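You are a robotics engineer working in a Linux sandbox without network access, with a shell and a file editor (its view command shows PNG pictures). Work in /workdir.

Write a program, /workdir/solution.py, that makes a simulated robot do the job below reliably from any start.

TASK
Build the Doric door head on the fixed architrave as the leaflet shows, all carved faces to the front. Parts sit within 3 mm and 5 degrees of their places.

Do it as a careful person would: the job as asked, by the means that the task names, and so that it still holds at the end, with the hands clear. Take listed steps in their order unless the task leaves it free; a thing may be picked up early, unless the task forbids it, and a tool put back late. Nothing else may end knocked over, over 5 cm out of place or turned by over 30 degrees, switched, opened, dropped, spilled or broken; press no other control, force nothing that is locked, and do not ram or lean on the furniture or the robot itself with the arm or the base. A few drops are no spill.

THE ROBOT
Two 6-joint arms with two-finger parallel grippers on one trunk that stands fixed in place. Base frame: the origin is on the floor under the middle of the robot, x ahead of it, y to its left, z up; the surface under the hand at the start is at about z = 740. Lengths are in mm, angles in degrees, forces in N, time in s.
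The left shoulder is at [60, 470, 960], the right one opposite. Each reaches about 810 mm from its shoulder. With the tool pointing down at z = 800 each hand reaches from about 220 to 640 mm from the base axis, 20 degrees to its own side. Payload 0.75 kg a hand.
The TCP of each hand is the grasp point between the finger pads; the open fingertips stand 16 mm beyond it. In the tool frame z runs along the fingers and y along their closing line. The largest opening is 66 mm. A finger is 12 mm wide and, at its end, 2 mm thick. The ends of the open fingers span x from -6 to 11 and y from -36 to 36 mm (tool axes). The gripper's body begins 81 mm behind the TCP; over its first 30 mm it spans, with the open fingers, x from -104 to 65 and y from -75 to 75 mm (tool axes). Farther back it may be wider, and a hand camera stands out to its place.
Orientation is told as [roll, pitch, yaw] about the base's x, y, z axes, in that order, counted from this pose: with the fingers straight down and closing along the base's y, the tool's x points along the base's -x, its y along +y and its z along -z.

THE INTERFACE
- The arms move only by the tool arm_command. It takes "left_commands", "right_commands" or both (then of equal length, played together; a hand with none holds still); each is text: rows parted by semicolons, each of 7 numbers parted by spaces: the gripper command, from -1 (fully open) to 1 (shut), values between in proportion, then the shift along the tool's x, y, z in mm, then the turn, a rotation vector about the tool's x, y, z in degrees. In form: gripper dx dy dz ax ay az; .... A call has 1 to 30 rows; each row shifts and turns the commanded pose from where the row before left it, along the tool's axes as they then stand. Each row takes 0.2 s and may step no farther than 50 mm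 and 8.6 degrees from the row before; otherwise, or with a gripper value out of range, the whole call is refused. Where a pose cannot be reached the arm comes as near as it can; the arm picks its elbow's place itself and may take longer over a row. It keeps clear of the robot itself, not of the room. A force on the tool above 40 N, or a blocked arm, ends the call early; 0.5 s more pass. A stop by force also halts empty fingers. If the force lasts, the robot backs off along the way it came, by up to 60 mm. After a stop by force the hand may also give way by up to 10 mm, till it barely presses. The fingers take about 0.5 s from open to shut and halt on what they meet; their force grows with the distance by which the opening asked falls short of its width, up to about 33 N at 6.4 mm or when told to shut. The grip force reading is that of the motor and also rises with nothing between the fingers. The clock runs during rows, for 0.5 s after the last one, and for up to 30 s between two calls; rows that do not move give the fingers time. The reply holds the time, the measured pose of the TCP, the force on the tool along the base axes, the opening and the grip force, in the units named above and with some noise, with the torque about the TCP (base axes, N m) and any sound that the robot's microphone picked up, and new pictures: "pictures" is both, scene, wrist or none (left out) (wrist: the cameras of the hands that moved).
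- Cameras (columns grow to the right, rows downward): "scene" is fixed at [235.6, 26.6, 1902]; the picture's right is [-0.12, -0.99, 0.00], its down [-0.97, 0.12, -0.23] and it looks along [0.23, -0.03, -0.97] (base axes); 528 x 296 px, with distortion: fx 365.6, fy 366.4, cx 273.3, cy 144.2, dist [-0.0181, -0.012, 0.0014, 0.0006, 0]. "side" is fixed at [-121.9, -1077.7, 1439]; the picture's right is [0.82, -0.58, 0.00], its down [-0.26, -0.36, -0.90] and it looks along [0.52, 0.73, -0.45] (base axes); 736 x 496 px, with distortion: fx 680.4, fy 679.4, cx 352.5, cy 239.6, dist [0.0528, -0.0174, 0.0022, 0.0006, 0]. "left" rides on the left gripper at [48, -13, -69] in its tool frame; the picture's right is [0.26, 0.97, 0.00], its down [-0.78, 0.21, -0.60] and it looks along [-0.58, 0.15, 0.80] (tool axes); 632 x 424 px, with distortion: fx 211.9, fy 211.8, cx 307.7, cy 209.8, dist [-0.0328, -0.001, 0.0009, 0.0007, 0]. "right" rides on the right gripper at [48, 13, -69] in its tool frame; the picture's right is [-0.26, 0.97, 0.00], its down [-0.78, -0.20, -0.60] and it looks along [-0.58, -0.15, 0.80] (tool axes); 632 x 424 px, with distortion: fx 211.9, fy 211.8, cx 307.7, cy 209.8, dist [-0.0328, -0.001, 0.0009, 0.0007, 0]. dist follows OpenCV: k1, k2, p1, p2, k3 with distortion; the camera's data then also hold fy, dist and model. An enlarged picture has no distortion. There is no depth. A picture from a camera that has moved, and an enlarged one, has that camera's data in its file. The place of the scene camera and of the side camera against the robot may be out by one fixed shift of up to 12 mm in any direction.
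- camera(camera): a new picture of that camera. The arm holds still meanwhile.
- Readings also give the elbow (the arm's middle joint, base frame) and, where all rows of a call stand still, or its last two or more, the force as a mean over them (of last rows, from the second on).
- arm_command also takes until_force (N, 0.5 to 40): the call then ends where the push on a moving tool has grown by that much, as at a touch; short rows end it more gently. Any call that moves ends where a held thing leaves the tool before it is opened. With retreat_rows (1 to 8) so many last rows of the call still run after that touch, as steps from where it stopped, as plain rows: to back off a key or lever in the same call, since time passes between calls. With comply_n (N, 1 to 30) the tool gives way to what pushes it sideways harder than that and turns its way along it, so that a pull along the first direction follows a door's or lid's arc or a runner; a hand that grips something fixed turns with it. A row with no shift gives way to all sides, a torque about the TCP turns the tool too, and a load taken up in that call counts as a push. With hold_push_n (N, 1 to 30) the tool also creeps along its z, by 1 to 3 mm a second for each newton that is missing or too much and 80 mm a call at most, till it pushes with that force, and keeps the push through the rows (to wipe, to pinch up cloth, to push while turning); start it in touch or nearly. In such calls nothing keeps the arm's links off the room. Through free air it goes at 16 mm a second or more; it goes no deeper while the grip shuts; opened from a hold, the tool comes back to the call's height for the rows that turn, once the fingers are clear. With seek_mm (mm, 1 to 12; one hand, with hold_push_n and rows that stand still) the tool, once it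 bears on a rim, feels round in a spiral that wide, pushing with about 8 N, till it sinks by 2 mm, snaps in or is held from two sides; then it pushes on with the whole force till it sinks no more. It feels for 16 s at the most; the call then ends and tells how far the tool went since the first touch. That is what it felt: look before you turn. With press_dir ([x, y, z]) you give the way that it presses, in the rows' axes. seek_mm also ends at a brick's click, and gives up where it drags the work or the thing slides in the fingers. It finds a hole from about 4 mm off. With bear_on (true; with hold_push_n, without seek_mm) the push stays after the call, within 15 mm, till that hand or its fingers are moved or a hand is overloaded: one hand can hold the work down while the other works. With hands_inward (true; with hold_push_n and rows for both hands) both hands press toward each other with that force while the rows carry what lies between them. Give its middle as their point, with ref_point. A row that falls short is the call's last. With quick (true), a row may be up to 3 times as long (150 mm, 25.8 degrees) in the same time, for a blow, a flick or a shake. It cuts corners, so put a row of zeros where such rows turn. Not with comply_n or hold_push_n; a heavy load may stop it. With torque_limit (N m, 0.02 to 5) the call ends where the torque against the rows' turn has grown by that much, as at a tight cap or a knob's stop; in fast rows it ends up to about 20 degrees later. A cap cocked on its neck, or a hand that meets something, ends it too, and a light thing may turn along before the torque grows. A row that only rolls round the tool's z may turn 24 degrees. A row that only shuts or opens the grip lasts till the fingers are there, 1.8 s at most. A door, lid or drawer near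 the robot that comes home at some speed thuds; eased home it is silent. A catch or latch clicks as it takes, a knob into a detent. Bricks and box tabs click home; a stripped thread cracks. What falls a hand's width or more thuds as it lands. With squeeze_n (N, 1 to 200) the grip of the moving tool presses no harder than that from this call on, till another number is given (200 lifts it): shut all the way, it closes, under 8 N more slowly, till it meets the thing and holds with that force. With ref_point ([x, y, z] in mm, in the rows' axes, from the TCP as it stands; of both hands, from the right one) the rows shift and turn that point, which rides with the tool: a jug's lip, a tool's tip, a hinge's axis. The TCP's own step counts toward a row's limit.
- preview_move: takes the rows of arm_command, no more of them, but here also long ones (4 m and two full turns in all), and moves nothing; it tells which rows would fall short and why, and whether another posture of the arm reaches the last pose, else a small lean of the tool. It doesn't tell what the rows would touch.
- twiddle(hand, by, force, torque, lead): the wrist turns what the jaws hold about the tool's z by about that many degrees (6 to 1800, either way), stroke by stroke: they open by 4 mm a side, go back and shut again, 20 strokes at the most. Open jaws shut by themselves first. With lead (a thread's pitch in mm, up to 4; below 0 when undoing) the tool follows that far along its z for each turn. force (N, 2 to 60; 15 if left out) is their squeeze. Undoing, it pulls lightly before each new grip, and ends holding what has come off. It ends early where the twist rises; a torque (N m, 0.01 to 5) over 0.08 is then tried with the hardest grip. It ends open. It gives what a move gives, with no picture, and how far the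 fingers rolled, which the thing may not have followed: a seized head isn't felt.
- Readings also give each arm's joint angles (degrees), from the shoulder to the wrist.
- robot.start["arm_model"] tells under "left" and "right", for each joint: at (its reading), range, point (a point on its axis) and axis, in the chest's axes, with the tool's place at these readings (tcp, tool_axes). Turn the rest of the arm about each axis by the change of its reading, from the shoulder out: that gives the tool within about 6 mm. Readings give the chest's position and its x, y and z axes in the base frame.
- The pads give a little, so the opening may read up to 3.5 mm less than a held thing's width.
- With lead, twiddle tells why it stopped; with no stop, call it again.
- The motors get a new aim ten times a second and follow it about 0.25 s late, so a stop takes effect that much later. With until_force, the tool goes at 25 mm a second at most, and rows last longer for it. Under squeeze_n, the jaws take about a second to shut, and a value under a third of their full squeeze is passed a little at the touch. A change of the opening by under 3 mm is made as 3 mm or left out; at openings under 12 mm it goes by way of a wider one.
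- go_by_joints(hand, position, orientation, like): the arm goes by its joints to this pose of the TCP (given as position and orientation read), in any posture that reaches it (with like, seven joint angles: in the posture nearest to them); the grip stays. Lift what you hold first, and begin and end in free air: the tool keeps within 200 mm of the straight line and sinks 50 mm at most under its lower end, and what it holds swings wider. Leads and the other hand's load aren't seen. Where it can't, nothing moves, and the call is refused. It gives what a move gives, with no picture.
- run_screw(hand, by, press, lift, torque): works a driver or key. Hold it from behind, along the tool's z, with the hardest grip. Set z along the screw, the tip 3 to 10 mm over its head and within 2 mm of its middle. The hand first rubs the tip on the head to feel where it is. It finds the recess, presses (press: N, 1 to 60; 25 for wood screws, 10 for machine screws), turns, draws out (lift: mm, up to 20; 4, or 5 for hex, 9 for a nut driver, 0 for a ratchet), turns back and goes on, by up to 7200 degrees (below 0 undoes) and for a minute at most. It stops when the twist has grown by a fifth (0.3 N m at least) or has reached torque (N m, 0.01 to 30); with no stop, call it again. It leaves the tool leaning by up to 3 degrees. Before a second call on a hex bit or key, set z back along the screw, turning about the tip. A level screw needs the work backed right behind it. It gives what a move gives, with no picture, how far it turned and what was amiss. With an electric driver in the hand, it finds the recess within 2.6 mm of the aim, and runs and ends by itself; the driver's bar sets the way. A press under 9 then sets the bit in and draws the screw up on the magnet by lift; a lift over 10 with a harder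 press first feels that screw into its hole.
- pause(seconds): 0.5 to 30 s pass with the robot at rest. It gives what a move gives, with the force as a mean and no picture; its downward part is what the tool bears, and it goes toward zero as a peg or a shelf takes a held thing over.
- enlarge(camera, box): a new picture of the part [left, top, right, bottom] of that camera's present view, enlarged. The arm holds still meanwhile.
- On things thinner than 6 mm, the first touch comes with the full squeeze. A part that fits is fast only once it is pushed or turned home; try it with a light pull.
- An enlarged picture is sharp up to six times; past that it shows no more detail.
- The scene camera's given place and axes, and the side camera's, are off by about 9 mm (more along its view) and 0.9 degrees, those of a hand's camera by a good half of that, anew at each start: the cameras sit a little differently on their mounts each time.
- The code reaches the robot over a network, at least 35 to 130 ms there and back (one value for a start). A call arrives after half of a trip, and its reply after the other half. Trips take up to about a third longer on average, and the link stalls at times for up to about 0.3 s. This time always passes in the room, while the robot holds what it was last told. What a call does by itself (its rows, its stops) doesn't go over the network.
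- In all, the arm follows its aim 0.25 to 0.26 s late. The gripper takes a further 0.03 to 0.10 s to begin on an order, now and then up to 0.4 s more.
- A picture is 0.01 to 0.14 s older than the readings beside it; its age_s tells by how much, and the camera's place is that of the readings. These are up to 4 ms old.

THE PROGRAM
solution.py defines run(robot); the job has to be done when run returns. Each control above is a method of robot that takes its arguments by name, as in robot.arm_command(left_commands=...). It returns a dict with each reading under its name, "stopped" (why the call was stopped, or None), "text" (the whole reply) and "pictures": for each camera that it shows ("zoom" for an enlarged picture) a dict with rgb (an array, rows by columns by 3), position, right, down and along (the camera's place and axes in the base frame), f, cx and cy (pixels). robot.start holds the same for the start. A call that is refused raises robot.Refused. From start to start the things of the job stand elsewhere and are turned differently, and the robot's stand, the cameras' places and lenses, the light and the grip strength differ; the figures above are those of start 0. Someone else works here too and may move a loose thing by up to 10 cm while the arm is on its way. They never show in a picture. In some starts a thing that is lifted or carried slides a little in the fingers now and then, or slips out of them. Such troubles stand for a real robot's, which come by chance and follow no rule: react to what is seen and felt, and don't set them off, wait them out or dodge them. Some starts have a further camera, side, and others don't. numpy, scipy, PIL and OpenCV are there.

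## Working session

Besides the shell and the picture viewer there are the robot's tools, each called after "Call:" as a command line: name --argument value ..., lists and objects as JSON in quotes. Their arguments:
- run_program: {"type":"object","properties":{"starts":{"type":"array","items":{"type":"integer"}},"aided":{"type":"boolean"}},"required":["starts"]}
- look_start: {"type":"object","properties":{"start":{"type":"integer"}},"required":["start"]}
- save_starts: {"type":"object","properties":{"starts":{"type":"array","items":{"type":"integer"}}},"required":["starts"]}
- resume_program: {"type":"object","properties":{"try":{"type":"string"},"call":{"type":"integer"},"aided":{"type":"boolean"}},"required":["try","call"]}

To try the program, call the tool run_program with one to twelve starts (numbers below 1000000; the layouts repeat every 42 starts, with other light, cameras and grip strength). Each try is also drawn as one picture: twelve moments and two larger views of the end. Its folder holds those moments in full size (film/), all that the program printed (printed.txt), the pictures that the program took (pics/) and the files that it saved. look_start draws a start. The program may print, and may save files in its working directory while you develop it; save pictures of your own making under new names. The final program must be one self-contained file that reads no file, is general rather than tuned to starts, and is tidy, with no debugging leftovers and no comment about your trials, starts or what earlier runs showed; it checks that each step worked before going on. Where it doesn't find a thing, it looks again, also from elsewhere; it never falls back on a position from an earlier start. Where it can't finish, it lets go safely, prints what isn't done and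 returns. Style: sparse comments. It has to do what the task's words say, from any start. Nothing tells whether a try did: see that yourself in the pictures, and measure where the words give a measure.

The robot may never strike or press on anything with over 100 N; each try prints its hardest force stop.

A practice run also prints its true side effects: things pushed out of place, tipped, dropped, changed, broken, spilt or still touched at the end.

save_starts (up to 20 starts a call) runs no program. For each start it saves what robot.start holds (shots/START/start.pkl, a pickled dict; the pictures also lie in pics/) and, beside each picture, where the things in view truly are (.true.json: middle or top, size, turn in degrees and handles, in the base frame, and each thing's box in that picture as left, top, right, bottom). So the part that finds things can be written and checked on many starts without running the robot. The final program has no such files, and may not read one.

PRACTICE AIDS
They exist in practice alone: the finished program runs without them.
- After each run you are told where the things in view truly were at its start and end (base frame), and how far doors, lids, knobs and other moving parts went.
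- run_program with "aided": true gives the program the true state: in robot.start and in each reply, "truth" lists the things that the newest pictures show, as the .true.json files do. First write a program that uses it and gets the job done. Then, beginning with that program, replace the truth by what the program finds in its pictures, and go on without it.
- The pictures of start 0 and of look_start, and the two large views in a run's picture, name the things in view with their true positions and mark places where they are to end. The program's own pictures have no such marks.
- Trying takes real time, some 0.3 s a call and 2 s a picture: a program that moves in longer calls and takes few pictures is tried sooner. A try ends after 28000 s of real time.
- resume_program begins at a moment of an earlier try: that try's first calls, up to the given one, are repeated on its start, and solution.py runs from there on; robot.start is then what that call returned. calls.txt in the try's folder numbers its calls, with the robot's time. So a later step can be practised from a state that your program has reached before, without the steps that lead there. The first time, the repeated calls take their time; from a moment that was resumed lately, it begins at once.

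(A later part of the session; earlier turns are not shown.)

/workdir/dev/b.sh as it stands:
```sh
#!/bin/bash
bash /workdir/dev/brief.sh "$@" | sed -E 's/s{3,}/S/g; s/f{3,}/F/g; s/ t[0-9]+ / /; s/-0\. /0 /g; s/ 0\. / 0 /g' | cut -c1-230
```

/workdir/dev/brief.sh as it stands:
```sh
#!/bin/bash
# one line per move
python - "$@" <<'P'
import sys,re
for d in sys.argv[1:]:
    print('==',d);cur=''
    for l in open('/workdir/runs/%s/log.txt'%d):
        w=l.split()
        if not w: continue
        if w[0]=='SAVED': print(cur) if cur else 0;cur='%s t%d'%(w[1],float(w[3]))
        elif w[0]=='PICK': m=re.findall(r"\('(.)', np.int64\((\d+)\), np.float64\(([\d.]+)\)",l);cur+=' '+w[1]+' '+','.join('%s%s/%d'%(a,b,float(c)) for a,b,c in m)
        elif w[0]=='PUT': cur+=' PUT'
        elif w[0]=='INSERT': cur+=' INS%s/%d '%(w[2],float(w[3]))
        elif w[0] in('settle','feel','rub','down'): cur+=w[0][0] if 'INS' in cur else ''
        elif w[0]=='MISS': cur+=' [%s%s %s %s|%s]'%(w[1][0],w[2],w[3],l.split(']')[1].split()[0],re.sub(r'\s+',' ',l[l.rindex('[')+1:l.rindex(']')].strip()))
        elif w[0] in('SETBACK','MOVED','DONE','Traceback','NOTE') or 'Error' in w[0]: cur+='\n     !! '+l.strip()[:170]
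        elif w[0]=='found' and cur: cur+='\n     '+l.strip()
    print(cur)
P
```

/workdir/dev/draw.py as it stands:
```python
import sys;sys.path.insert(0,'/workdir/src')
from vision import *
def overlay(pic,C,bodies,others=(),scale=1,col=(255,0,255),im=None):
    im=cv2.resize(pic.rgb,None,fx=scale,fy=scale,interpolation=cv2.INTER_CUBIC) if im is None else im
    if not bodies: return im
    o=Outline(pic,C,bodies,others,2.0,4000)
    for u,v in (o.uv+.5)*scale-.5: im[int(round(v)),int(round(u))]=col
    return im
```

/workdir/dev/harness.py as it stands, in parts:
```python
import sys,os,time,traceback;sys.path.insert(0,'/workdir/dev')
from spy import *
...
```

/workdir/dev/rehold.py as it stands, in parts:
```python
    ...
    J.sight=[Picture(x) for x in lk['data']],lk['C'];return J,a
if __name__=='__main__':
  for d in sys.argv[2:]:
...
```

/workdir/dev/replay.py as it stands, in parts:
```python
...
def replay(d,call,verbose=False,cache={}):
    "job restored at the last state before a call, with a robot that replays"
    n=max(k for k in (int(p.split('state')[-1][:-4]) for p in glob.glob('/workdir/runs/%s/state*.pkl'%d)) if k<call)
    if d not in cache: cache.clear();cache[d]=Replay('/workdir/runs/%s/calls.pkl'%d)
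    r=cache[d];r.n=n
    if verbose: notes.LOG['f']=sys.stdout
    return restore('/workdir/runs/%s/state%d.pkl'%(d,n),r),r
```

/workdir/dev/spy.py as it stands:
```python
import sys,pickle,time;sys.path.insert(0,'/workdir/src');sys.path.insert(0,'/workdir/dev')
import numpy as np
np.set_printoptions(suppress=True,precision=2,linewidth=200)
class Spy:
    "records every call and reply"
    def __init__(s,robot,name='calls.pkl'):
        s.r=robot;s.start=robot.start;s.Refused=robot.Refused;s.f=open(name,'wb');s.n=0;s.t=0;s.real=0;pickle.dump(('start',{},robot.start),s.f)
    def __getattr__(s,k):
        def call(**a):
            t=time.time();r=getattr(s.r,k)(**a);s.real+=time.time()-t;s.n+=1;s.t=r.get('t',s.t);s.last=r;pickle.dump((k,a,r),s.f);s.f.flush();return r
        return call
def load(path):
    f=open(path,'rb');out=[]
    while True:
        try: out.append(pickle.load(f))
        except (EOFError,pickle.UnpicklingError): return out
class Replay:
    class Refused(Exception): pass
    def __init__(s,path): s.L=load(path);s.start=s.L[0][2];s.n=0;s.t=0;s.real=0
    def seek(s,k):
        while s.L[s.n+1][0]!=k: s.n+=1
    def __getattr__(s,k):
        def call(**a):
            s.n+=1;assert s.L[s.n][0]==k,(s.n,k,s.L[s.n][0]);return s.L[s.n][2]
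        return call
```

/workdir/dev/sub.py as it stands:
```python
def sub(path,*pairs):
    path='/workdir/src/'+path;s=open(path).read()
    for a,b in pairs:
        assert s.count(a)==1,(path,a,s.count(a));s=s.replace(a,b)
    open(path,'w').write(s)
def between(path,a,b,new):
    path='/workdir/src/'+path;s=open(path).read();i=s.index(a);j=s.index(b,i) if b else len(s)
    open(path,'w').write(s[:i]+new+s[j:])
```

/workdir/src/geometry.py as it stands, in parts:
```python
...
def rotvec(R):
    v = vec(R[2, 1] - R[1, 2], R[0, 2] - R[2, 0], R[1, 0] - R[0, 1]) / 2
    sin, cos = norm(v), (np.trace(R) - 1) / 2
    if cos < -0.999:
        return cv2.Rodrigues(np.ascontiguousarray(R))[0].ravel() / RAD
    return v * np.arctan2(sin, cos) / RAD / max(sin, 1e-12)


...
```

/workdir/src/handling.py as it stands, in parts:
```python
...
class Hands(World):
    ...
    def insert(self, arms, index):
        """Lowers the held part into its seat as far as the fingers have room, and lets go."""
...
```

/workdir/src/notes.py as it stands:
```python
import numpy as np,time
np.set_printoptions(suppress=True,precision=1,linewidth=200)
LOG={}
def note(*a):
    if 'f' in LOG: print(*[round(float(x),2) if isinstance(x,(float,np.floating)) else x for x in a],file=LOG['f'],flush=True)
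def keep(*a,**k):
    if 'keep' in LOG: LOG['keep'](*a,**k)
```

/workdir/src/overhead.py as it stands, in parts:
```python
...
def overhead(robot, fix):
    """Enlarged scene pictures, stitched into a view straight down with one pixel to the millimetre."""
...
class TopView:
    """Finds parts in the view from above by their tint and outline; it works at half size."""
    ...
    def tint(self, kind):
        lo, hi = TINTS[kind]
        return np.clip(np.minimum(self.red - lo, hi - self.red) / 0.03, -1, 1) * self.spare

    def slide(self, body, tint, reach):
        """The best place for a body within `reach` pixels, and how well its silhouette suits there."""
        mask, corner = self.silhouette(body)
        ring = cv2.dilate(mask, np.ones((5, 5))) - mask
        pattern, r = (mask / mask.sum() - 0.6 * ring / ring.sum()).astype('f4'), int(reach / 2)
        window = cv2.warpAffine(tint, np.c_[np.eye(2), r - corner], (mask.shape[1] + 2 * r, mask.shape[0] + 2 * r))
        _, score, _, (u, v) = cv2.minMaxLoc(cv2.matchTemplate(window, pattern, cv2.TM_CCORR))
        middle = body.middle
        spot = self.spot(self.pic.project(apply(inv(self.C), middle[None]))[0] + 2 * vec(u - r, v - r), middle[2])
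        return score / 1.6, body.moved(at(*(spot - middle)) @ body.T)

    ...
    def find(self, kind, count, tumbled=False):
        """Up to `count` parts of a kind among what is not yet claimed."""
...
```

Call:
run_program --starts '[14,15,16,17,18,19]'

```text
start 14: the program ran to its end; ended at 802 s after 507 calls; force stops 0; side effects: none; picture: runs/024_start14/film.png
truly, at the start (base frame, mm): grooved triglyph middle [387.0, -195.0, 779.0], turned -89.0 degrees; grooved triglyph middle [438.0, -396.0, 779.0], turned -125.0 degrees; grooved triglyph middle [641.0, -247.0, 779.0], turned -62.0 degrees; grooved triglyph middle [614.0, -452.0, 779.0], turned -69.0 degrees; rosette panel middle [633.0, -335.0, 773.0], turned -109.0 degrees; rosette panel middle [683.0, -464.0, 773.0], turned -90.0 degrees; rosette panel middle [703.0, -354.0, 773.0], turned -94.0 degrees; slotted dentil band middle [558.0, 257.0, 762.0], turned -1.0 degrees; dovetailed dentil middle [414.0, 191.0, 751.0], turned -49.0 degrees; dovetailed dentil middle [509.0, 27.0, 751.0], turned -130.0 degrees; dovetailed dentil middle [449.0, 86.0, 751.0], turned -118.0 degrees; dovetailed dentil middle [513.0, -70.0, 751.0], turned -77.0 degrees; dovetailed dentil middle [416.0, -8.0, 751.0], turned -108.0 degrees; dovetailed dentil middle [460.0, -91.0, 751.0], turned -53.0 degrees; dovetailed dentil middle [380.0, -75.0, 751.0], turned -124.0 degrees; dovetailed dentil middle [466.0, -218.0, 751.0], turned -92.0 degrees
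truly, at the end (base frame, mm): grooved triglyph middle [570.0, -77.0, 837.0], turned -91.0 degrees; grooved triglyph middle [570.0, 151.0, 837.0], turned -90.0 degrees; grooved triglyph middle [570.0, -191.0, 837.0], turned -90.0 degrees; grooved triglyph middle [570.0, 37.0, 837.0], turned -90.0 degrees; rosette panel middle [570.0, -135.0, 831.0], turned -90.0 degrees; rosette panel middle [683.0, -464.0, 773.0], turned -90.0 degrees; rosette panel middle [703.0, -354.0, 773.0], turned -94.0 degrees; slotted dentil band middle [558.0, 257.0, 762.0], turned -1.0 degrees; dovetailed dentil middle [414.0, 191.0, 751.0], turned -49.0 degrees; dovetailed dentil middle [362.0, 8.0, 751.0], turned -119.0 degrees; dovetailed dentil middle [449.0, 86.0, 751.0], turned -118.0 degrees; dovetailed dentil middle [513.0, -70.0, 751.0], turned -77.0 degrees; dovetailed dentil middle [416.0, -8.0, 751.0], turned -108.0 degrees; dovetailed dentil middle [460.0, -91.0, 751.0], turned -53.0 degrees; dovetailed dentil middle [380.0, -75.0, 751.0], turned -124.0 degrees; dovetailed dentil middle [466.0, -218.0, 751.0], turned -92.0 degrees
Setback: a panel is missing
Setback: a panel is missing
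Setback: no grasp is found for a panel
Setback: no grasp is found for a panel
Setback: no grasp is found for a panel
Setback: no grasp is found for a panel
Setback: no grasp is found for a panel
Setback: no grasp is found for a panel
Setback: no grasp is found for a panel
Setback: no grasp is found for a panel
Setback: no grasp is found for a panel
Setback: no grasp is found for a panel
Setback: no grasp is found for a panel

start 15: the program ran to its end; ended at 543 s after 511 calls; force stops 0; side effects: none; picture: runs/024_start15/film.png
truly, at the start (base frame, mm): grooved triglyph middle [368.0, -327.0, 779.0], turned -94.0 degrees; grooved triglyph middle [371.0, -457.0, 779.0], turned -91.0 degrees; grooved triglyph middle [453.0, -426.0, 779.0], turned -112.0 degrees; grooved triglyph middle [552.0, -458.0, 779.0], turned -95.0 degrees; rosette panel middle [673.0, -357.0, 773.0], turned -68.0 degrees; rosette panel middle [620.0, -461.0, 773.0], turned -77.0 degrees; rosette panel middle [700.0, -516.0, 773.0], turned -96.0 degrees; slotted dentil band middle [646.0, 154.0, 762.0], turned 2.0 degrees; dovetailed dentil middle [371.0, -25.0, 751.0], turned -119.0 degrees; dovetailed dentil middle [489.0, 69.0, 751.0], turned -65.0 degrees; dovetailed dentil middle [477.0, 17.0, 751.0], turned -60.0 degrees; dovetailed dentil middle [447.0, -48.0, 751.0], turned -43.0 degrees; dovetailed dentil middle [513.0, -198.0, 751.0], turned -76.0 degrees; dovetailed dentil middle [394.0, -100.0, 751.0], turned -89.0 degrees; dovetailed dentil middle [431.0, -205.0, 751.0], turned -78.0 degrees; dovetailed dentil middle [464.0, -355.0, 751.0], turned -83.0 degrees
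truly, at the end (base frame, mm): grooved triglyph middle [570.0, -177.0, 837.0], turned -90.0 degrees; grooved triglyph middle [570.0, 51.0, 837.0], turned -90.0 degrees; grooved triglyph middle [570.0, -291.0, 837.0], turned -89.0 degrees; grooved triglyph middle [570.0, -63.0, 837.0], turned -90.0 degrees; rosette panel middle [673.0, -357.0, 773.0], turned -68.0 degrees; rosette panel middle [570.0, -234.0, 831.0], turned -90.0 degrees; rosette panel middle [571.0, -120.0, 831.0], turned -90.0 degrees; slotted dentil band middle [646.0, 154.0, 762.0], turned 2.0 degrees; dovetailed dentil middle [371.0, -25.0, 751.0], turned -119.0 degrees; dovetailed dentil middle [489.0, 69.0, 751.0], turned -65.0 degrees; dovetailed dentil middle [477.0, 17.0, 751.0], turned -60.0 degrees; dovetailed dentil middle [447.0, -48.0, 751.0], turned -43.0 degrees; dovetailed dentil middle [513.0, -198.0, 751.0], turned -76.0 degrees; dovetailed dentil middle [394.0, -100.0, 751.0], turned -89.0 degrees; dovetailed dentil middle [431.0, -205.0, 751.0], turned -78.0 degrees; dovetailed dentil middle [464.0, -355.0, 751.0], turned -83.0 degrees
Setback: no grasp is found for a panel
Setback: no grasp is found for a panel
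Setback: no grasp is found for a panel
Setback: no grasp is found for a panel
Setback: no grasp is found for a panel
Setback: no grasp is found for a panel
Setback: no grasp is found for a panel
Setback: no grasp is found for a panel
Setback: no grasp is found for a panel
Setback: no grasp is found for a panel
Setback: no grasp is found for a panel
Setback: no grasp is found for a panel
Setback: no grasp is found for a panel

start 16: the program ran to its end; ended at 537 s after 470 calls; force stops 0; side effects: none; picture: runs/024_start16/film.png
truly, at the start (base frame, mm): grooved triglyph middle [384.0, -341.0, 779.0], turned -66.0 degrees; grooved triglyph middle [439.0, -489.0, 779.0], turned -62.0 degrees; grooved triglyph middle [496.0, -387.0, 779.0], turned -93.0 degrees; grooved triglyph middle [528.0, -561.0, 779.0], turned -88.0 degrees; rosette panel middle [683.0, -310.0, 773.0], turned -123.0 degrees; rosette panel middle [618.0, -527.0, 773.0], turned -85.0 degrees; rosette panel middle [620.0, -413.0, 773.0], turned -78.0 degrees; slotted dentil band middle [706.0, 150.0, 762.0], turned 0.0 degrees; dovetailed dentil middle [370.0, -17.0, 751.0], turned -81.0 degrees; dovetailed dentil middle [508.0, -89.0, 751.0], turned -110.0 degrees; dovetailed dentil middle [378.0, -122.0, 751.0], turned -95.0 degrees; dovetailed dentil middle [480.0, -33.0, 751.0], turned -48.0 degrees; dovetailed dentil middle [509.0, -186.0, 751.0], turned -114.0 degrees; dovetailed dentil middle [444.0, -196.0, 751.0], turned -95.0 degrees; dovetailed dentil middle [345.0, -172.0, 751.0], turned -107.0 degrees; dovetailed dentil middle [461.0, -315.0, 751.0], turned -55.0 degrees
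truly, at the end (base frame, mm): grooved triglyph middle [570.0, 51.0, 837.0], turned -90.0 degrees; grooved triglyph middle [570.0, -63.0, 837.0], turned -89.0 degrees; grooved triglyph middle [570.0, -177.0, 837.0], turned -90.0 degrees; grooved triglyph middle [570.0, -291.0, 837.0], turned -90.0 degrees; rosette panel middle [571.0, -5.0, 831.0], turned -90.0 degrees; rosette panel middle [571.0, -120.0, 831.0], turned -90.0 degrees; rosette panel middle [571.0, -235.0, 831.0], turned -91.0 degrees; slotted dentil band middle [706.0, 150.0, 762.0], turned 0.0 degrees; dovetailed dentil middle [370.0, -17.0, 751.0], turned -81.0 degrees; dovetailed dentil middle [508.0, -89.0, 751.0], turned -110.0 degrees; dovetailed dentil middle [378.0, -122.0, 751.0], turned -95.0 degrees; dovetailed dentil middle [480.0, -33.0, 751.0], turned -48.0 degrees; dovetailed dentil middle [509.0, -186.0, 751.0], turned -114.0 degrees; dovetailed dentil middle [444.0, -196.0, 751.0], turned -95.0 degrees; dovetailed dentil middle [345.0, -172.0, 751.0], turned -107.0 degrees; dovetailed dentil middle [461.0, -315.0, 751.0], turned -55.0 degrees
Setback: no grasp is found for the band
Setback: no grasp is found for the band
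Setback: no grasp is found for the band
Setback: no grasp is found for the band
Setback: no grasp is found for the band
Setback: no grasp is found for the band
Setback: no grasp is found for the band
Setback: no grasp is found for the band
Setback: no grasp is found for the band
Setback: no grasp is found for the band
Setback: no grasp is found for the band
Setback: no grasp is found for the band
Setback: no grasp is found for the band

start 17: the program ran to its end; ended at 1223 s after 837 calls; force stops 4, the hardest at 40 N; side effects: none; picture: runs/024_start17/film.png
truly, at the start (base frame, mm): grooved triglyph middle [450.0, -318.0, 779.0], turned -102.0 degrees; grooved triglyph middle [363.0, -425.0, 779.0], turned -108.0 degrees; grooved triglyph middle [563.0, -319.0, 779.0], turned -83.0 degrees; grooved triglyph middle [550.0, -460.0, 779.0], turned -115.0 degrees; rosette panel middle [645.0, -229.0, 773.0], turned -118.0 degrees; rosette panel middle [634.0, -372.0, 773.0], turned -92.0 degrees; rosette panel middle [693.0, -393.0, 773.0], turned -100.0 degrees; slotted dentil band middle [731.0, 250.0, 762.0], turned -6.0 degrees; dovetailed dentil middle [335.0, 67.0, 751.0], turned -71.0 degrees; dovetailed dentil middle [493.0, 132.0, 751.0], turned -123.0 degrees; dovetailed dentil middle [501.0, 6.0, 751.0], turned -115.0 degrees; dovetailed dentil middle [402.0, -23.0, 751.0], turned -104.0 degrees; dovetailed dentil middle [512.0, -80.0, 751.0], turned -103.0 degrees; dovetailed dentil middle [427.0, -93.0, 751.0], turned -64.0 degrees; dovetailed dentil middle [511.0, -191.0, 751.0], turned -124.0 degrees; dovetailed dentil middle [376.0, -204.0, 751.0], turned -83.0 degrees
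truly, at the end (base frame, mm): grooved triglyph middle [570.0, -77.0, 837.0], turned -90.0 degrees; grooved triglyph middle [570.0, 151.0, 837.0], turned -90.0 degrees; grooved triglyph middle [570.0, -191.0, 837.0], turned -90.0 degrees; grooved triglyph middle [570.0, 37.0, 837.0], turned -90.0 degrees; rosette panel middle [570.0, -20.0, 831.0], turned -90.0 degrees; rosette panel middle [571.0, -134.0, 831.0], turned -90.0 degrees; rosette panel middle [571.0, 94.0, 831.0], turned -90.0 degrees; slotted dentil band middle [569.0, -19.0, 886.0], turned -90.0 degrees; dovetailed dentil middle [544.0, 106.0, 888.0], turned -90.0 degrees; dovetailed dentil middle [544.0, 156.0, 888.0], turned -90.0 degrees; dovetailed dentil middle [543.0, 56.0, 888.0], turned -90.0 degrees; dovetailed dentil middle [543.0, -94.0, 888.0], turned -90.0 degrees; dovetailed dentil middle [543.0, -44.0, 888.0], turned -90.0 degrees; dovetailed dentil middle [543.0, -144.0, 888.0], turned -90.0 degrees; dovetailed dentil middle [543.0, 6.0, 888.0], turned -90.0 degrees; dovetailed dentil middle [543.0, -194.0, 888.0], turned -90.0 degrees
Setback: the triglyph is not where it was
Setback: a move was stopped: stopped in row 4 (left hand): the force on the tool passed its limit at 40 N (the readings are from after the stop); the commanded pose is now the measured one
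Setback: a move was stopped: stopped in row 6 (left hand): the force on the tool passed its limit at 40 N (the readings are from after the stop); the commanded pose is now the measured one
Setback: a move was stopped: stopped in row 6 (left hand): the force on the tool passed its limit at 40 N (the readings are from after the stop); the commanded pose is now the measured one
Setback: a move was stopped: stopped in row 5 (left hand): the force on the tool passed its limit at 40 N (the readings are from after the stop); the commanded pose is now the measured one
The door head is built.

start 18: the program ran to its end; ended at 1984 s after 816 calls; force stops 0; side effects: none; picture: runs/024_start18/film.png
truly, at the start (base frame, mm): grooved triglyph middle [373.0, -311.0, 779.0], turned -56.0 degrees; grooved triglyph middle [442.0, -413.0, 779.0], turned -65.0 degrees; grooved triglyph middle [543.0, -308.0, 779.0], turned -128.0 degrees; grooved triglyph middle [517.0, -433.0, 779.0], turned -103.0 degrees; rosette panel middle [717.0, -220.0, 773.0], turned -88.0 degrees; rosette panel middle [627.0, -320.0, 773.0], turned -72.0 degrees; rosette panel middle [723.0, -375.0, 773.0], turned -91.0 degrees; slotted dentil band middle [578.0, 265.0, 762.0], turned -1.0 degrees; dovetailed dentil middle [368.0, 112.0, 751.0], turned -123.0 degrees; dovetailed dentil middle [494.0, 145.0, 751.0], turned -90.0 degrees; dovetailed dentil middle [472.0, 72.0, 751.0], turned -88.0 degrees; dovetailed dentil middle [515.0, -10.0, 751.0], turned -80.0 degrees; dovetailed dentil middle [452.0, -12.0, 751.0], turned -72.0 degrees; dovetailed dentil middle [500.0, -99.0, 751.0], turned -100.0 degrees; dovetailed dentil middle [431.0, -121.0, 751.0], turned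 -116.0 degrees; dovetailed dentil middle [375.0, -177.0, 751.0], turned -90.0 degrees
truly, at the end (base frame, mm): grooved triglyph middle [570.0, 151.0, 837.0], turned -90.0 degrees; grooved triglyph middle [570.0, 37.0, 837.0], turned -90.0 degrees; grooved triglyph middle [570.0, -77.0, 837.0], turned -90.0 degrees; grooved triglyph middle [570.0, -191.0, 837.0], turned -90.0 degrees; rosette panel middle [717.0, -220.0, 773.0], turned -88.0 degrees; rosette panel middle [571.0, -134.0, 831.0], turned -90.0 degrees; rosette panel middle [723.0, -375.0, 773.0], turned -91.0 degrees; slotted dentil band middle [578.0, 265.0, 762.0], turned -1.0 degrees; dovetailed dentil middle [368.0, 112.0, 751.0], turned -123.0 degrees; dovetailed dentil middle [494.0, 145.0, 751.0], turned -90.0 degrees; dovetailed dentil middle [472.0, 72.0, 751.0], turned -88.0 degrees; dovetailed dentil middle [515.0, -10.0, 751.0], turned -80.0 degrees; dovetailed dentil middle [452.0, -12.0, 751.0], turned -72.0 degrees; dovetailed dentil middle [500.0, -99.0, 751.0], turned -100.0 degrees; dovetailed dentil middle [431.0, -121.0, 751.0], turned -116.0 degrees; dovetailed dentil middle [375.0, -177.0, 751.0], turned -90.0 degrees
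Setback: a panel is missing
Setback: the triglyph is not where it was
Setback: a panel is missing
Setback: a panel is missing
Setback: a panel is missing
Setback: a panel is missing
Setback: a panel is missing
Setback: a panel is missing
Setback: a panel is missing
Setback: a panel is missing
Setback: a panel is missing
Setback: a panel is missing
Setback: a panel is missing

start 19: the program ran to its end; ended at 1128 s after 761 calls; force stops 0; side effects: none; picture: runs/024_start19/film.png
truly, at the start (base frame, mm): grooved triglyph middle [377.0, -287.0, 779.0], turned -74.0 degrees; grooved triglyph middle [440.0, -320.0, 779.0], turned -92.0 degrees; grooved triglyph middle [556.0, -327.0, 779.0], turned -128.0 degrees; grooved triglyph middle [585.0, -434.0, 779.0], turned -80.0 degrees; rosette panel middle [627.0, -264.0, 773.0], turned -85.0 degrees; rosette panel middle [654.0, -433.0, 773.0], turned -98.0 degrees; rosette panel middle [700.0, -264.0, 773.0], turned -46.0 degrees; slotted dentil band middle [598.0, 250.0, 762.0], turned -2.0 degrees; dovetailed dentil middle [388.0, 180.0, 751.0], turned -107.0 degrees; dovetailed dentil middle [362.0, 60.0, 751.0], turned -68.0 degrees; dovetailed dentil middle [400.0, -30.0, 751.0], turned -89.0 degrees; dovetailed dentil middle [464.0, 86.0, 751.0], turned -93.0 degrees; dovetailed dentil middle [453.0, -22.0, 751.0], turned -63.0 degrees; dovetailed dentil middle [472.0, -82.0, 751.0], turned -55.0 degrees; dovetailed dentil middle [389.0, -178.0, 751.0], turned -125.0 degrees; dovetailed dentil middle [507.0, -222.0, 751.0], turned -116.0 degrees
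truly, at the end (base frame, mm): grooved triglyph middle [570.0, 37.0, 837.0], turned -90.0 degrees; grooved triglyph middle [570.0, 151.0, 837.0], turned -90.0 degrees; grooved triglyph middle [570.0, -77.0, 837.0], turned -90.0 degrees; grooved triglyph middle [570.0, -191.0, 837.0], turned -90.0 degrees; rosette panel middle [571.0, -20.0, 831.0], turned -90.0 degrees; rosette panel middle [571.0, -135.0, 831.0], turned -90.0 degrees; rosette panel middle [571.0, 94.0, 831.0], turned -90.0 degrees; slotted dentil band middle [569.0, -21.0, 886.0], turned -90.0 degrees; dovetailed dentil middle [543.0, 154.0, 888.0], turned -90.0 degrees; dovetailed dentil middle [543.0, 104.0, 888.0], turned -90.0 degrees; dovetailed dentil middle [543.0, 4.0, 888.0], turned -90.0 degrees; dovetailed dentil middle [543.0, 54.0, 888.0], turned -90.0 degrees; dovetailed dentil middle [543.0, -146.0, 888.0], turned -90.0 degrees; dovetailed dentil middle [543.0, -96.0, 888.0], turned -90.0 degrees; dovetailed dentil middle [543.0, -196.0, 888.0], turned -90.0 degrees; dovetailed dentil middle [543.0, -46.0, 888.0], turned -90.0 degrees
The door head is built.
```

```bash
cd /workdir; for s in 14 15 16 18; do bash dev/b.sh 024_start$s | awk '!/no grasp|is missing/ || c++<2' | grep -v "^[0-9]* t[0-9]*$" | cut -c1-170; done; ls runs/024_start14/survey* | head -3
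```

```text
== 024_start14
     !! SETBACK 81 a panel is missing
98 dentil l33/28 PUT
114 triglyph r7/52 INS2/0 Sffd [t2 0.48 0.48|0.3 0.1 0.2 0.1 -0.4 0.3]
142 triglyph r5/52 INS3/0 SFd [t3 0.49 0.5|0.2 0 -0.1 0.1 -0.3 0.1]
168 triglyph r289/40 PUT
183 triglyph l9/52 INS0/0 ssffd [t0 0.54 0.54|0.2 -0.3 0.1 0 -0.4 -0.3]
207 triglyph r288/40 PUT
226 triglyph l11/52 INS1/0 ssffd [t1 0.54 0.55|-0.2 -0.4 0.1 -0.1 0.2 -0.2]
251 panel r169/33 INS2/10 SFd [p2 0.35 0.39|-0.8 -0.9 1. -0.3 0.8 0.4]
     !! SETBACK 324 a panel is missing
     !! DONE stopped
== 024_start15
50 triglyph r5/52 INS3/0 SFd [t3 0.46 0.47|0.2 0.1 -0.1 0.1 0 -0.1]
80 triglyph r223/40 INS2/0 SFd [t2 0.47 0.47|-0.4 -0.3 0.3 0 0 -0.3]
113 triglyph r225/40 INS1/0 SFr INS1/0 SFd [t1 0.45 0.45|-0.3 -0.6 0 -0.1 0.1 -0.4]
160 triglyph r289/40 PUT
176 triglyph l9/52 INS0/0 SFd [t0 0.48 0.48|0. 0.1 0.1 0 -0.2 -0.]
207 panel r519/33 INS2/10 SFd [p2 0.49 0.5|-0.5 0 0.8 -0.5 0 0.1]
240 panel r549/33 INS1/28 Sffd [p1 0.52 0.6|0.1 0.1 0.7 -0.4 0.2 -0.5]
     !! SETBACK 274 no grasp is found for a panel
     !! SETBACK 295 no grasp is found for a panel
     !! DONE stopped
== 024_start16
47 triglyph r5/52 INS3/0 SFd [t3 0.5 0.5|-0.1 -0.4 0 0.3 -0.2 0.1]
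79 triglyph r223/40 INS2/0 SFd [t2 0.52 0.52|0.2 -0.1 0.6 0.3 0 -0.3]
108 triglyph r9/52 INS1/0 SFd [t1 0.46 0.47|-0.2 -0.2 0.2 0.1 -0.1 0.2]
143 triglyph r288/40 PUT
159 triglyph l9/52 INS0/0 Sffdd [t0 0.53 0.53|0. -0.2 0.2 0.1 -0.2 -0.3]
186 panel r227/33 INS2/10 SFd [p2 0.42 0.45|0.5 -2. 1.9 -0.6 -0.9 -0.8]
218 panel r245/33 INS0/36 SFd [p0 0.32 0.4|-0.4 -2.4 1.6 -1.3 0.2 -1.] [p0 0.42 0.41|-0.8 0.9 0.2 0.5 0.3 2.2]
253 panel r535/33 INS1/10 Sffd [p1 0.36 0.43|0.8 -2.2 1.6 -1. -1. -0.9] [p1 0.44 0.46|-0.1 -0.9 0 -0.3 1. -1.5]
289 [p0 0.47 0.51|2.4 0.6 1. 0 -3. -0.1] [p2 0.51 0.53|0.3 -0.6 -0.3 0.1 1. -0.6] [p1 0.51 0.51|0. -0.4 0.2 0.3 -0.2 -0.5]
     !! SETBACK 298 no grasp is found for the band
     !! SETBACK 314 no grasp is found for the band
     !! DONE stopped
== 024_start18
     !! SETBACK 74 a panel is missing
87 triglyph r7/52 INS2/0 SFd [t2 0.46 0.47|0.2 0.3 0 0. -0.4 0.5]
119 triglyph r5/52
     !! SETBACK 122 the triglyph is not where it was
     found triglyph 0.42 [ 581.6 -484.2  779. ] [ 0   0 -99.]
138 triglyph r223/40 INS3/0 SFd [t3 0.47 0.48|-0.3 -0.5 0.8 0.3 -0.1 -0.3]
166 triglyph r289/40 PUT
181 triglyph l354/40 INS0/0 SFrd [t0 0.49 0.49|-0.3 0.5 0.2 0 -0.2 0.3]
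216 triglyph r289/40 PUT
233 triglyph l11/52 INS1/0 ssffd [t1 0.47 0.47|-0.7 -0.3 -0.1 -0.3 0.4 0.3]
258 panel r535/33 INS2/20 SFd [p2 0.42 0.5|0.5 -0.8 1.3 0.5 -0.2 0.6]
     !! SETBACK 318 a panel is missing
     found dentil 0.24 [503.5  -5.9 751.5] [117.1 136.7  0 ]
     !! DONE stopped
runs/024_start14/survey19.jpg
runs/024_start14/survey341.jpg
runs/024_start14/survey356.jpg
```

```bash
cd /workdir; python - <<'E'
import cv2,glob,numpy as np
ims=[]
for s in (14,15,16,18):
    f=sorted(glob.glob('runs/024_start%d/survey*.jpg'%s),key=lambda p:int(p.split('survey')[1][:-4]))[0]
    im=cv2.imread(f)[130:830,80:1330];ims.append(cv2.resize(im,None,fx=.62,fy=.62,interpolation=cv2.INTER_AREA))
cv2.imwrite('v/a.png',np.vstack([np.hstack(ims[:2]),np.hstack(ims[2:])]))
E
```

```text
(no output)
```

View /workdir/v/a.png

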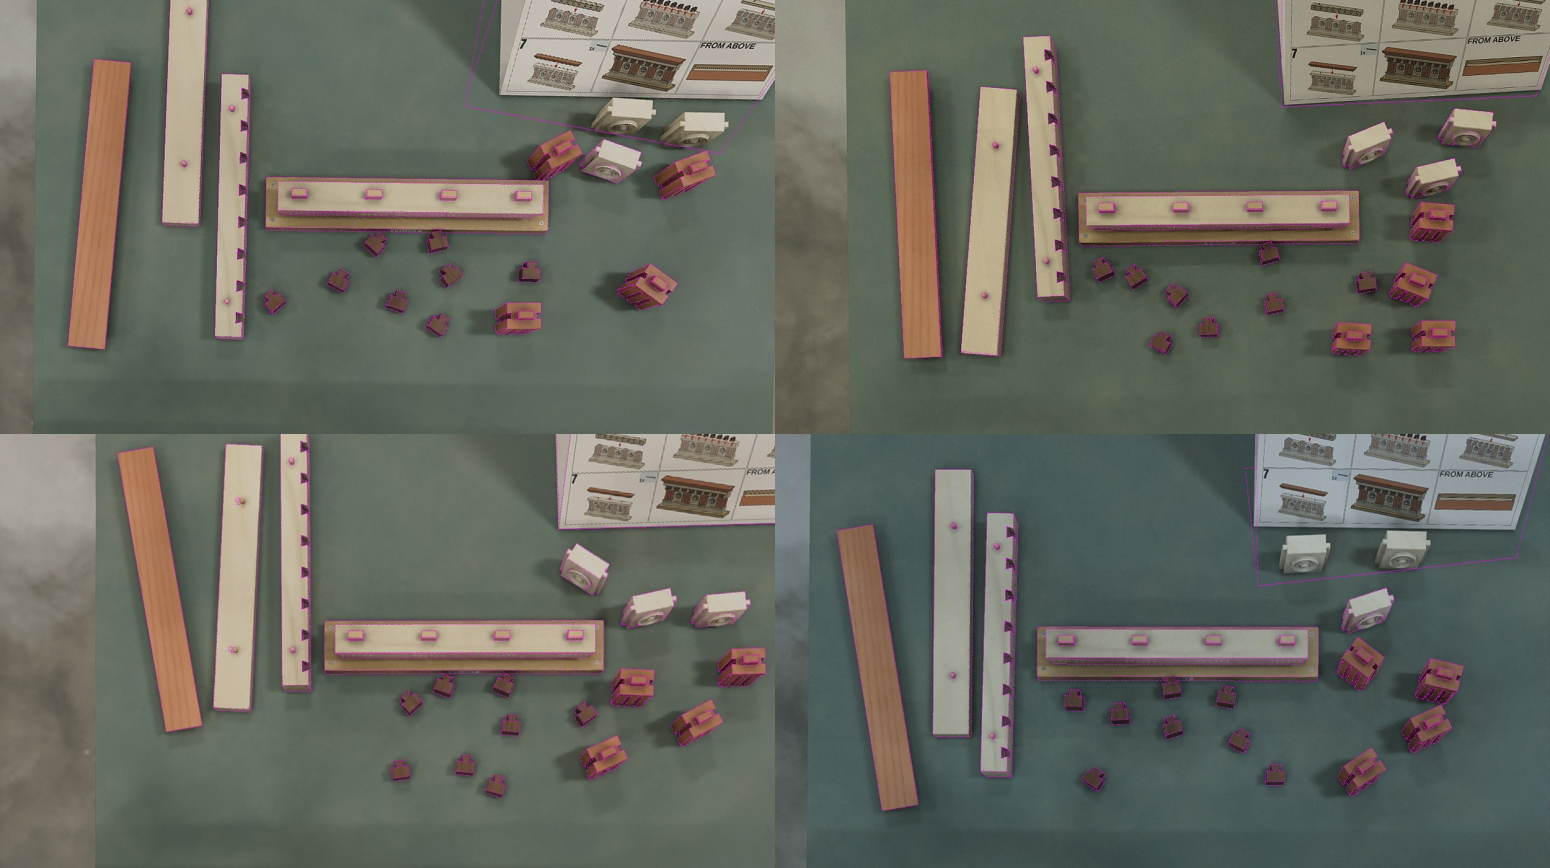

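```bash
cd /workdir; mkdir -p tops; cat > dev/tops.py <<'E'
import sys;sys.path.insert(0,'/workdir/dev')
from harness import *
RUNS=['020_start0','018_start1']+['020_start%d'%i for i in range(2,7)]+['022_start%d'%i for i in range(7,13)]+['024_start%d'%i for i in range(14,20)]
def first(d):
    "a robot that replays only the first survey"
    p='/workdir/tops/%s.pkl'%d
    if not os.path.exists(p):
        L=load('/workdir/runs/%s/calls.pkl'%d);i=next(k for k,c in enumerate(L) if c[0]=='camera');j=i+1
        while L[j][0]=='enlarge': j+=1
        with open(p,'wb') as f:
            for c in [L[0]]+L[i:j]: pickle.dump(c,f)
    return Replay(p)
if __name__=='__main__':
    ims=[]
    for d in RUNS:
        r=first(d);pic=overhead(r,np.eye(4));view=TopView(pic,pic.given);t=time.time();b=view.find('leaflet',1)[0]
        print(d,b.middle,round(rotvec(b.T[:3,:3])[2],1),round(time.time()-t,1))
        im=overlay(pic,pic.given,[b])[:480,700:];im[view.spare.repeat(2,0).repeat(2,1)[:480,700:]>0]//=np.array([2,1,1],'u1')
        ims.append(cv2.resize(im,None,fx=.44,fy=.44,interpolation=cv2.INTER_AREA))
    ims+=[ims[0]*0]*(-len(ims)%5)
    cv2.imwrite('/workdir/v/a.png',np.vstack([np.hstack(ims[i:i+5]) for i in range(0,len(ims),5)])[...,::-1])
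E
python dev/tops.py
```

```text
020_start0 [ 859.5 -365.8  867. ] -91.5 0.4Traceback (most recent call last):
  File "/workdir/dev/tops.py", line 16, in <module>
    r=first(d);pic=overhead(r,np.eye(4));view=TopView(pic,pic.given);t=time.time();b=view.find('leaflet',1)[0]
  File "/workdir/dev/tops.py", line 8, in first
    L=load('/workdir/runs/%s/calls.pkl'%d);i=next(k for k,c in enumerate(L) if c[0]=='camera');j=i+1
  File "/workdir/dev/spy.py", line 13, in load
    f=open(path,'rb');out=[]
FileNotFoundError: [Errno 2] No such file or directory: '/workdir/runs/018_start1/calls.pkl'
```

```bash
cd /workdir; ls runs/*/calls.pkl | tr '\n' ' '; ls shots; df -h . | tail -1; du -sh runs; sed -i "s/'018_start1'/'013_start1'/" dev/tops.py; ls runs/019_start1 runs/018_start1 | head -30
```

```text
runs/010_start0/calls.pkl runs/010_start12/calls.pkl runs/010_start8/calls.pkl runs/010_start9/calls.pkl runs/020_start0/calls.pkl runs/020_start2/calls.pkl runs/020_start3/calls.pkl runs/020_start4/calls.pkl runs/020_start5/calls.pkl runs/020_start6/calls.pkl runs/021_start4/calls.pkl runs/022_start10/calls.pkl runs/022_start11/calls.pkl runs/022_start12/calls.pkl runs/022_start7/calls.pkl runs/022_start8/calls.pkl runs/022_start9/calls.pkl runs/024_start14/calls.pkl runs/024_start15/calls.pkl runs/024_start16/calls.pkl runs/024_start17/calls.pkl runs/024_start18/calls.pkl runs/024_start19/calls.pkl 0
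1
10
11
12
13
14
15
16
17
18
19
2
3
4
5
6
7
8
9
/dev/vda        252G  8.0G   74G  10% /
6.3G	runs
runs/018_start1:
calls.txt
film
film.png
log.txt
printed.txt
seen.pkl
solution.py
state101.pkl
state116.pkl
state141.pkl
state158.pkl
state181.pkl
state205.pkl
state272.pkl
state297.pkl
state326.pkl
state353.pkl
state367.pkl
state368.pkl
state47.pkl
state73.pkl
survey17.jpg
survey272.jpg
survey297.jpg
survey326.jpg
survey353.jpg
survey367.jpg

runs/019_start1:
```

```bash
cd /workdir; sed -i "s/,'013_start1'\]/]/" dev/tops.py; python dev/tops.py; python - <<'E'
import json,glob
for s in range(20):
    T=json.load(open(glob.glob('/workdir/shots/%d/pics/*scene*.true.json'%s)[0]))
    if s==0: print(str(T)[:400])
E
```

```text
020_start0 [ 859.5 -365.8  867. ] -91.5 0.4
020_start2 [ 826.9 -352.   867. ] -91.5 0.4
020_start3 [ 822.8 -326.7  867. ] -88.5 0.4
020_start4 [ 883.2 -350.5  867. ] -90.0 0.3
020_start5 [ 878.2 -410.2  867. ] -90.0 0.3
020_start6 [ 863.8 -350.9  867. ] -87.0 0.3
022_start7 [ 838.1 -402.5  867. ] -90.0 0.3
022_start8 [ 842.1 -366.8  867. ] -91.5 0.3
022_start9 [ 846.8 -393.7  867. ] -84.0 0.4
022_start10 [ 846.  -249.1  867. ] -81.0 0.6
022_start11 [ 818.7 -366.6  867. ] -90.0 0.4
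022_start12 [ 882.8 -358.7  867. ] -88.5 0.4
024_start14 [ 792.8 -353.   867. ] -102.0 0.4
024_start15 [ 846.4 -401.6  867. ] -87.0 0.4
024_start16 [ 857.2 -486.2  867. ] -88.5 0.5
024_start17 [ 855.3 -373.2  867. ] -85.5 0.6
024_start18 [ 781.8 -352.7  867. ] -82.5 0.4
024_start19 [ 846.9 -356.3  867. ] -93.0 0.3
{'time_s': 0.0, 'things': [{'name': 'grooved triglyph', 'centre': [380.0, -336.0, 779.0], 'size': [52.0, 40.0, 78.0], 'yaw': -71.0, 'tilt': 0, 'foot_top_z': [740.0, 818.0], 'box': [372, 157, 395, 173]}, {'name': 'grooved triglyph', 'centre': [420.0, -445.0, 779.0], 'size': [52.0, 40.0, 78.0], 'yaw': -90.0, 'tilt': 0, 'foot_top_z': [740.0, 818.0], 'box': [400, 143, 426, 161]}, {'name': 'grooved tri
```

View /workdir/v/a.png

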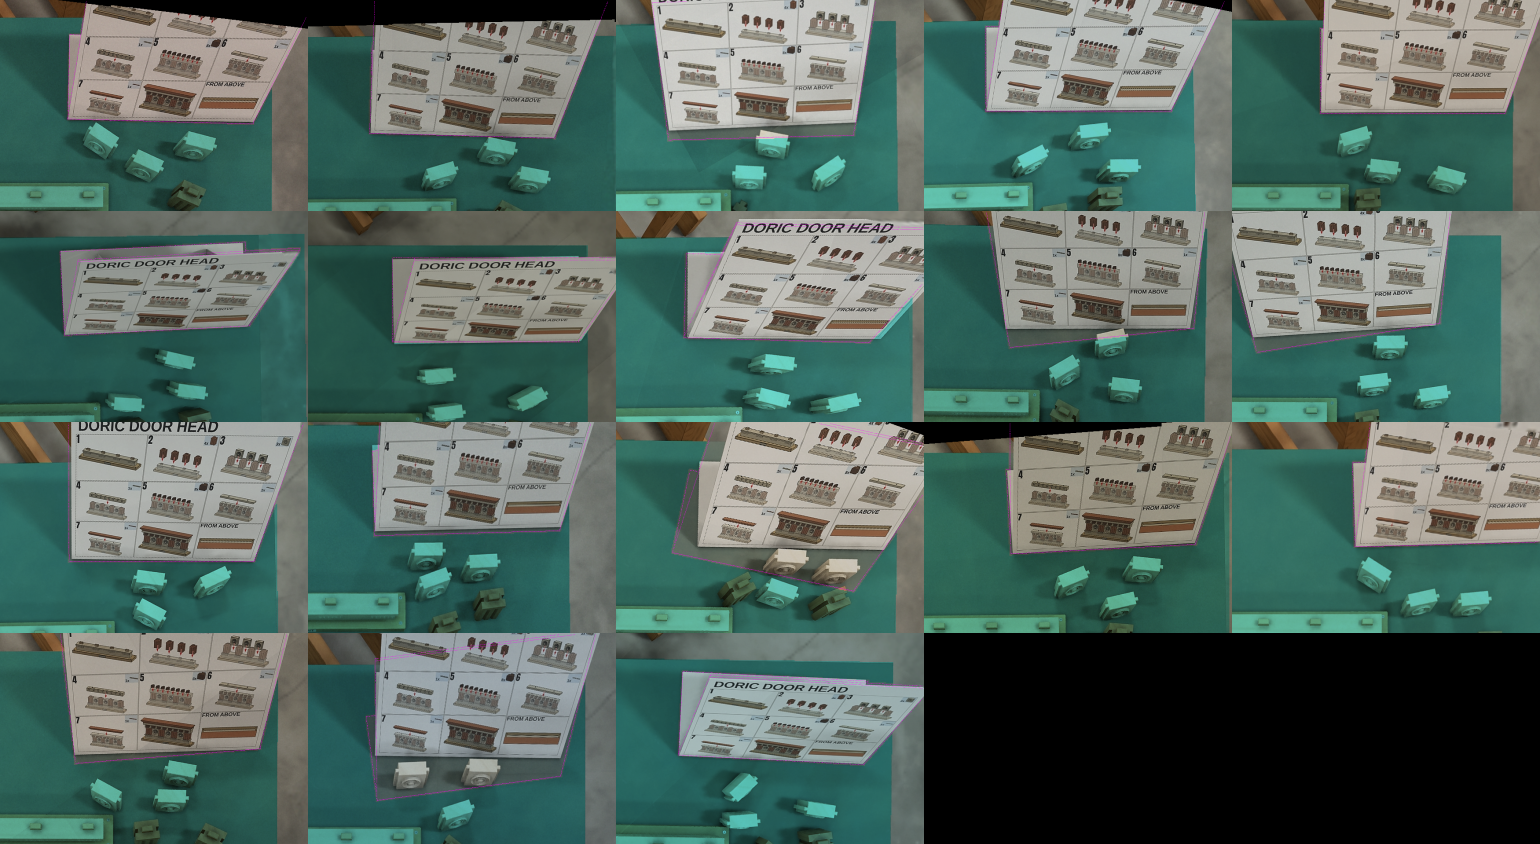

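```bash
cd /workdir; python - <<'E'
import sys;sys.path.insert(0,'/workdir/dev')
from sub import *
sub('overhead.py',("""        return np.clip(np.minimum(self.red - lo, hi - self.red) / 0.03, -1, 1) * self.spare
""","""        tint = np.clip(np.minimum(self.red - lo, hi - self.red) / 0.03, -1, 1)
        if kind == 'leaflet':
            tint = cv2.morphologyEx(cv2.morphologyEx(tint, cv2.MORPH_CLOSE, np.ones((5, 5))), cv2.MORPH_OPEN, np.ones((49, 49)))
        return tint * self.spare
"""))
E
python dev/tops.py
```

```text
020_start0 [ 857.7 -364.1  867. ] -91.5 0.1
020_start2 [ 825.1 -353.8  867. ] -90.0 0.1
020_start3 [ 822.8 -326.7  867. ] -87.0 0.1
020_start4 [ 883.2 -350.5  867. ] -90.0 0.1
020_start5 [ 878.2 -410.2  867. ] -90.0 0.1
020_start6 [ 863.8 -350.9  867. ] -87.0 0.1
022_start7 [ 838.1 -402.5  867. ] -88.5 0.1
022_start8 [ 831.4 -365.   867. ] -96.0 0.1
022_start9 [ 868.7 -393.7  867. ] -90.0 0.1
022_start10 [ 860.2 -247.3  867. ] -87.0 0.2
022_start11 [ 820.5 -371.9  867. ] -90.0 0.1
022_start12 [ 888.3 -358.7  867. ] -90.0 0.1
024_start14 [ 842.6 -395.7  867. ] -93.0 0.2
024_start15 [ 848.2 -405.1  867. ] -87.0 0.1
024_start16 [ 857.2 -486.2  867. ] -88.5 0.1
024_start17 [ 864.2 -375.   867. ] -88.5 0.1
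024_start18 [ 847.6 -361.9  867. ] -91.5 0.1
024_start19 [ 846.9 -356.3  867. ] -93.0 0.1
```

View /workdir/v/a.png

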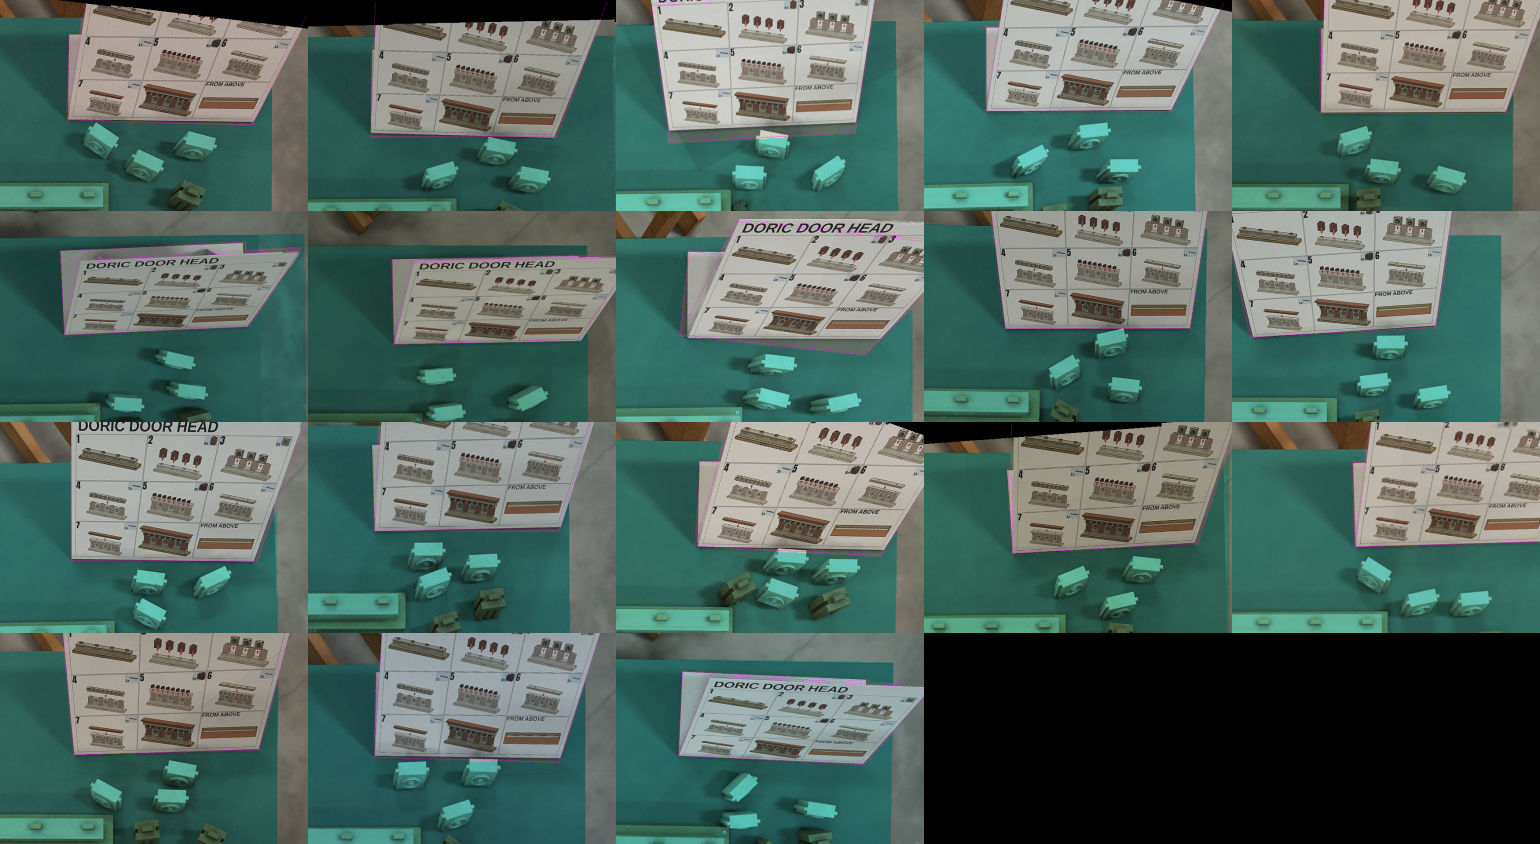

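```bash
cd /workdir; python - <<'E'
import sys;sys.path.insert(0,'/workdir/dev')
from sub import *
sub('overhead.py',("""        pattern, r = (mask / mask.sum() - 0.6 * ring / ring.sum()).astype('f4'), int(reach / 2)
""","""        pattern, r = (mask / mask.sum() - 0.6 * (body.kind != 'leaflet') * ring / ring.sum()).astype('f4'), int(reach / 2)
"""))
E
python dev/tops.py
```

```text
020_start0 [ 861.2 -365.8  867. ] -90.0 0.1
020_start2 [ 828.7 -353.8  867. ] -91.5 0.1
020_start3 [ 848.3 -326.7  867. ] -87.0 0.1
020_start4 [ 885.  -352.2  867. ] -88.5 0.1
020_start5 [ 880. -412.  867.] -90.0 0.1
020_start6 [ 863.8 -354.5  867. ] -88.5 0.1
022_start7 [ 838.1 -404.3  867. ] -88.5 0.1
022_start8 [ 845.7 -372.1  867. ] -90.0 0.1
022_start9 [ 868.7 -393.7  867. ] -90.0 0.1
022_start10 [ 863.7 -247.3  867. ] -87.0 0.2
022_start11 [ 822.2 -371.9  867. ] -90.0 0.1
022_start12 [ 891.9 -360.5  867. ] -88.5 0.1
024_start14 [ 847.9 -397.5  867. ] -90.0 0.1
024_start15 [ 850.  -405.1  867. ] -87.0 0.1
024_start16 [ 859.1 -488.   867. ] -88.5 0.1
024_start17 [ 866. -375.  867.] -88.5 0.1
024_start18 [ 854.9 -363.7  867. ] -90.0 0.1
024_start19 [ 846.9 -358.1  867. ] -91.5 0.1
```

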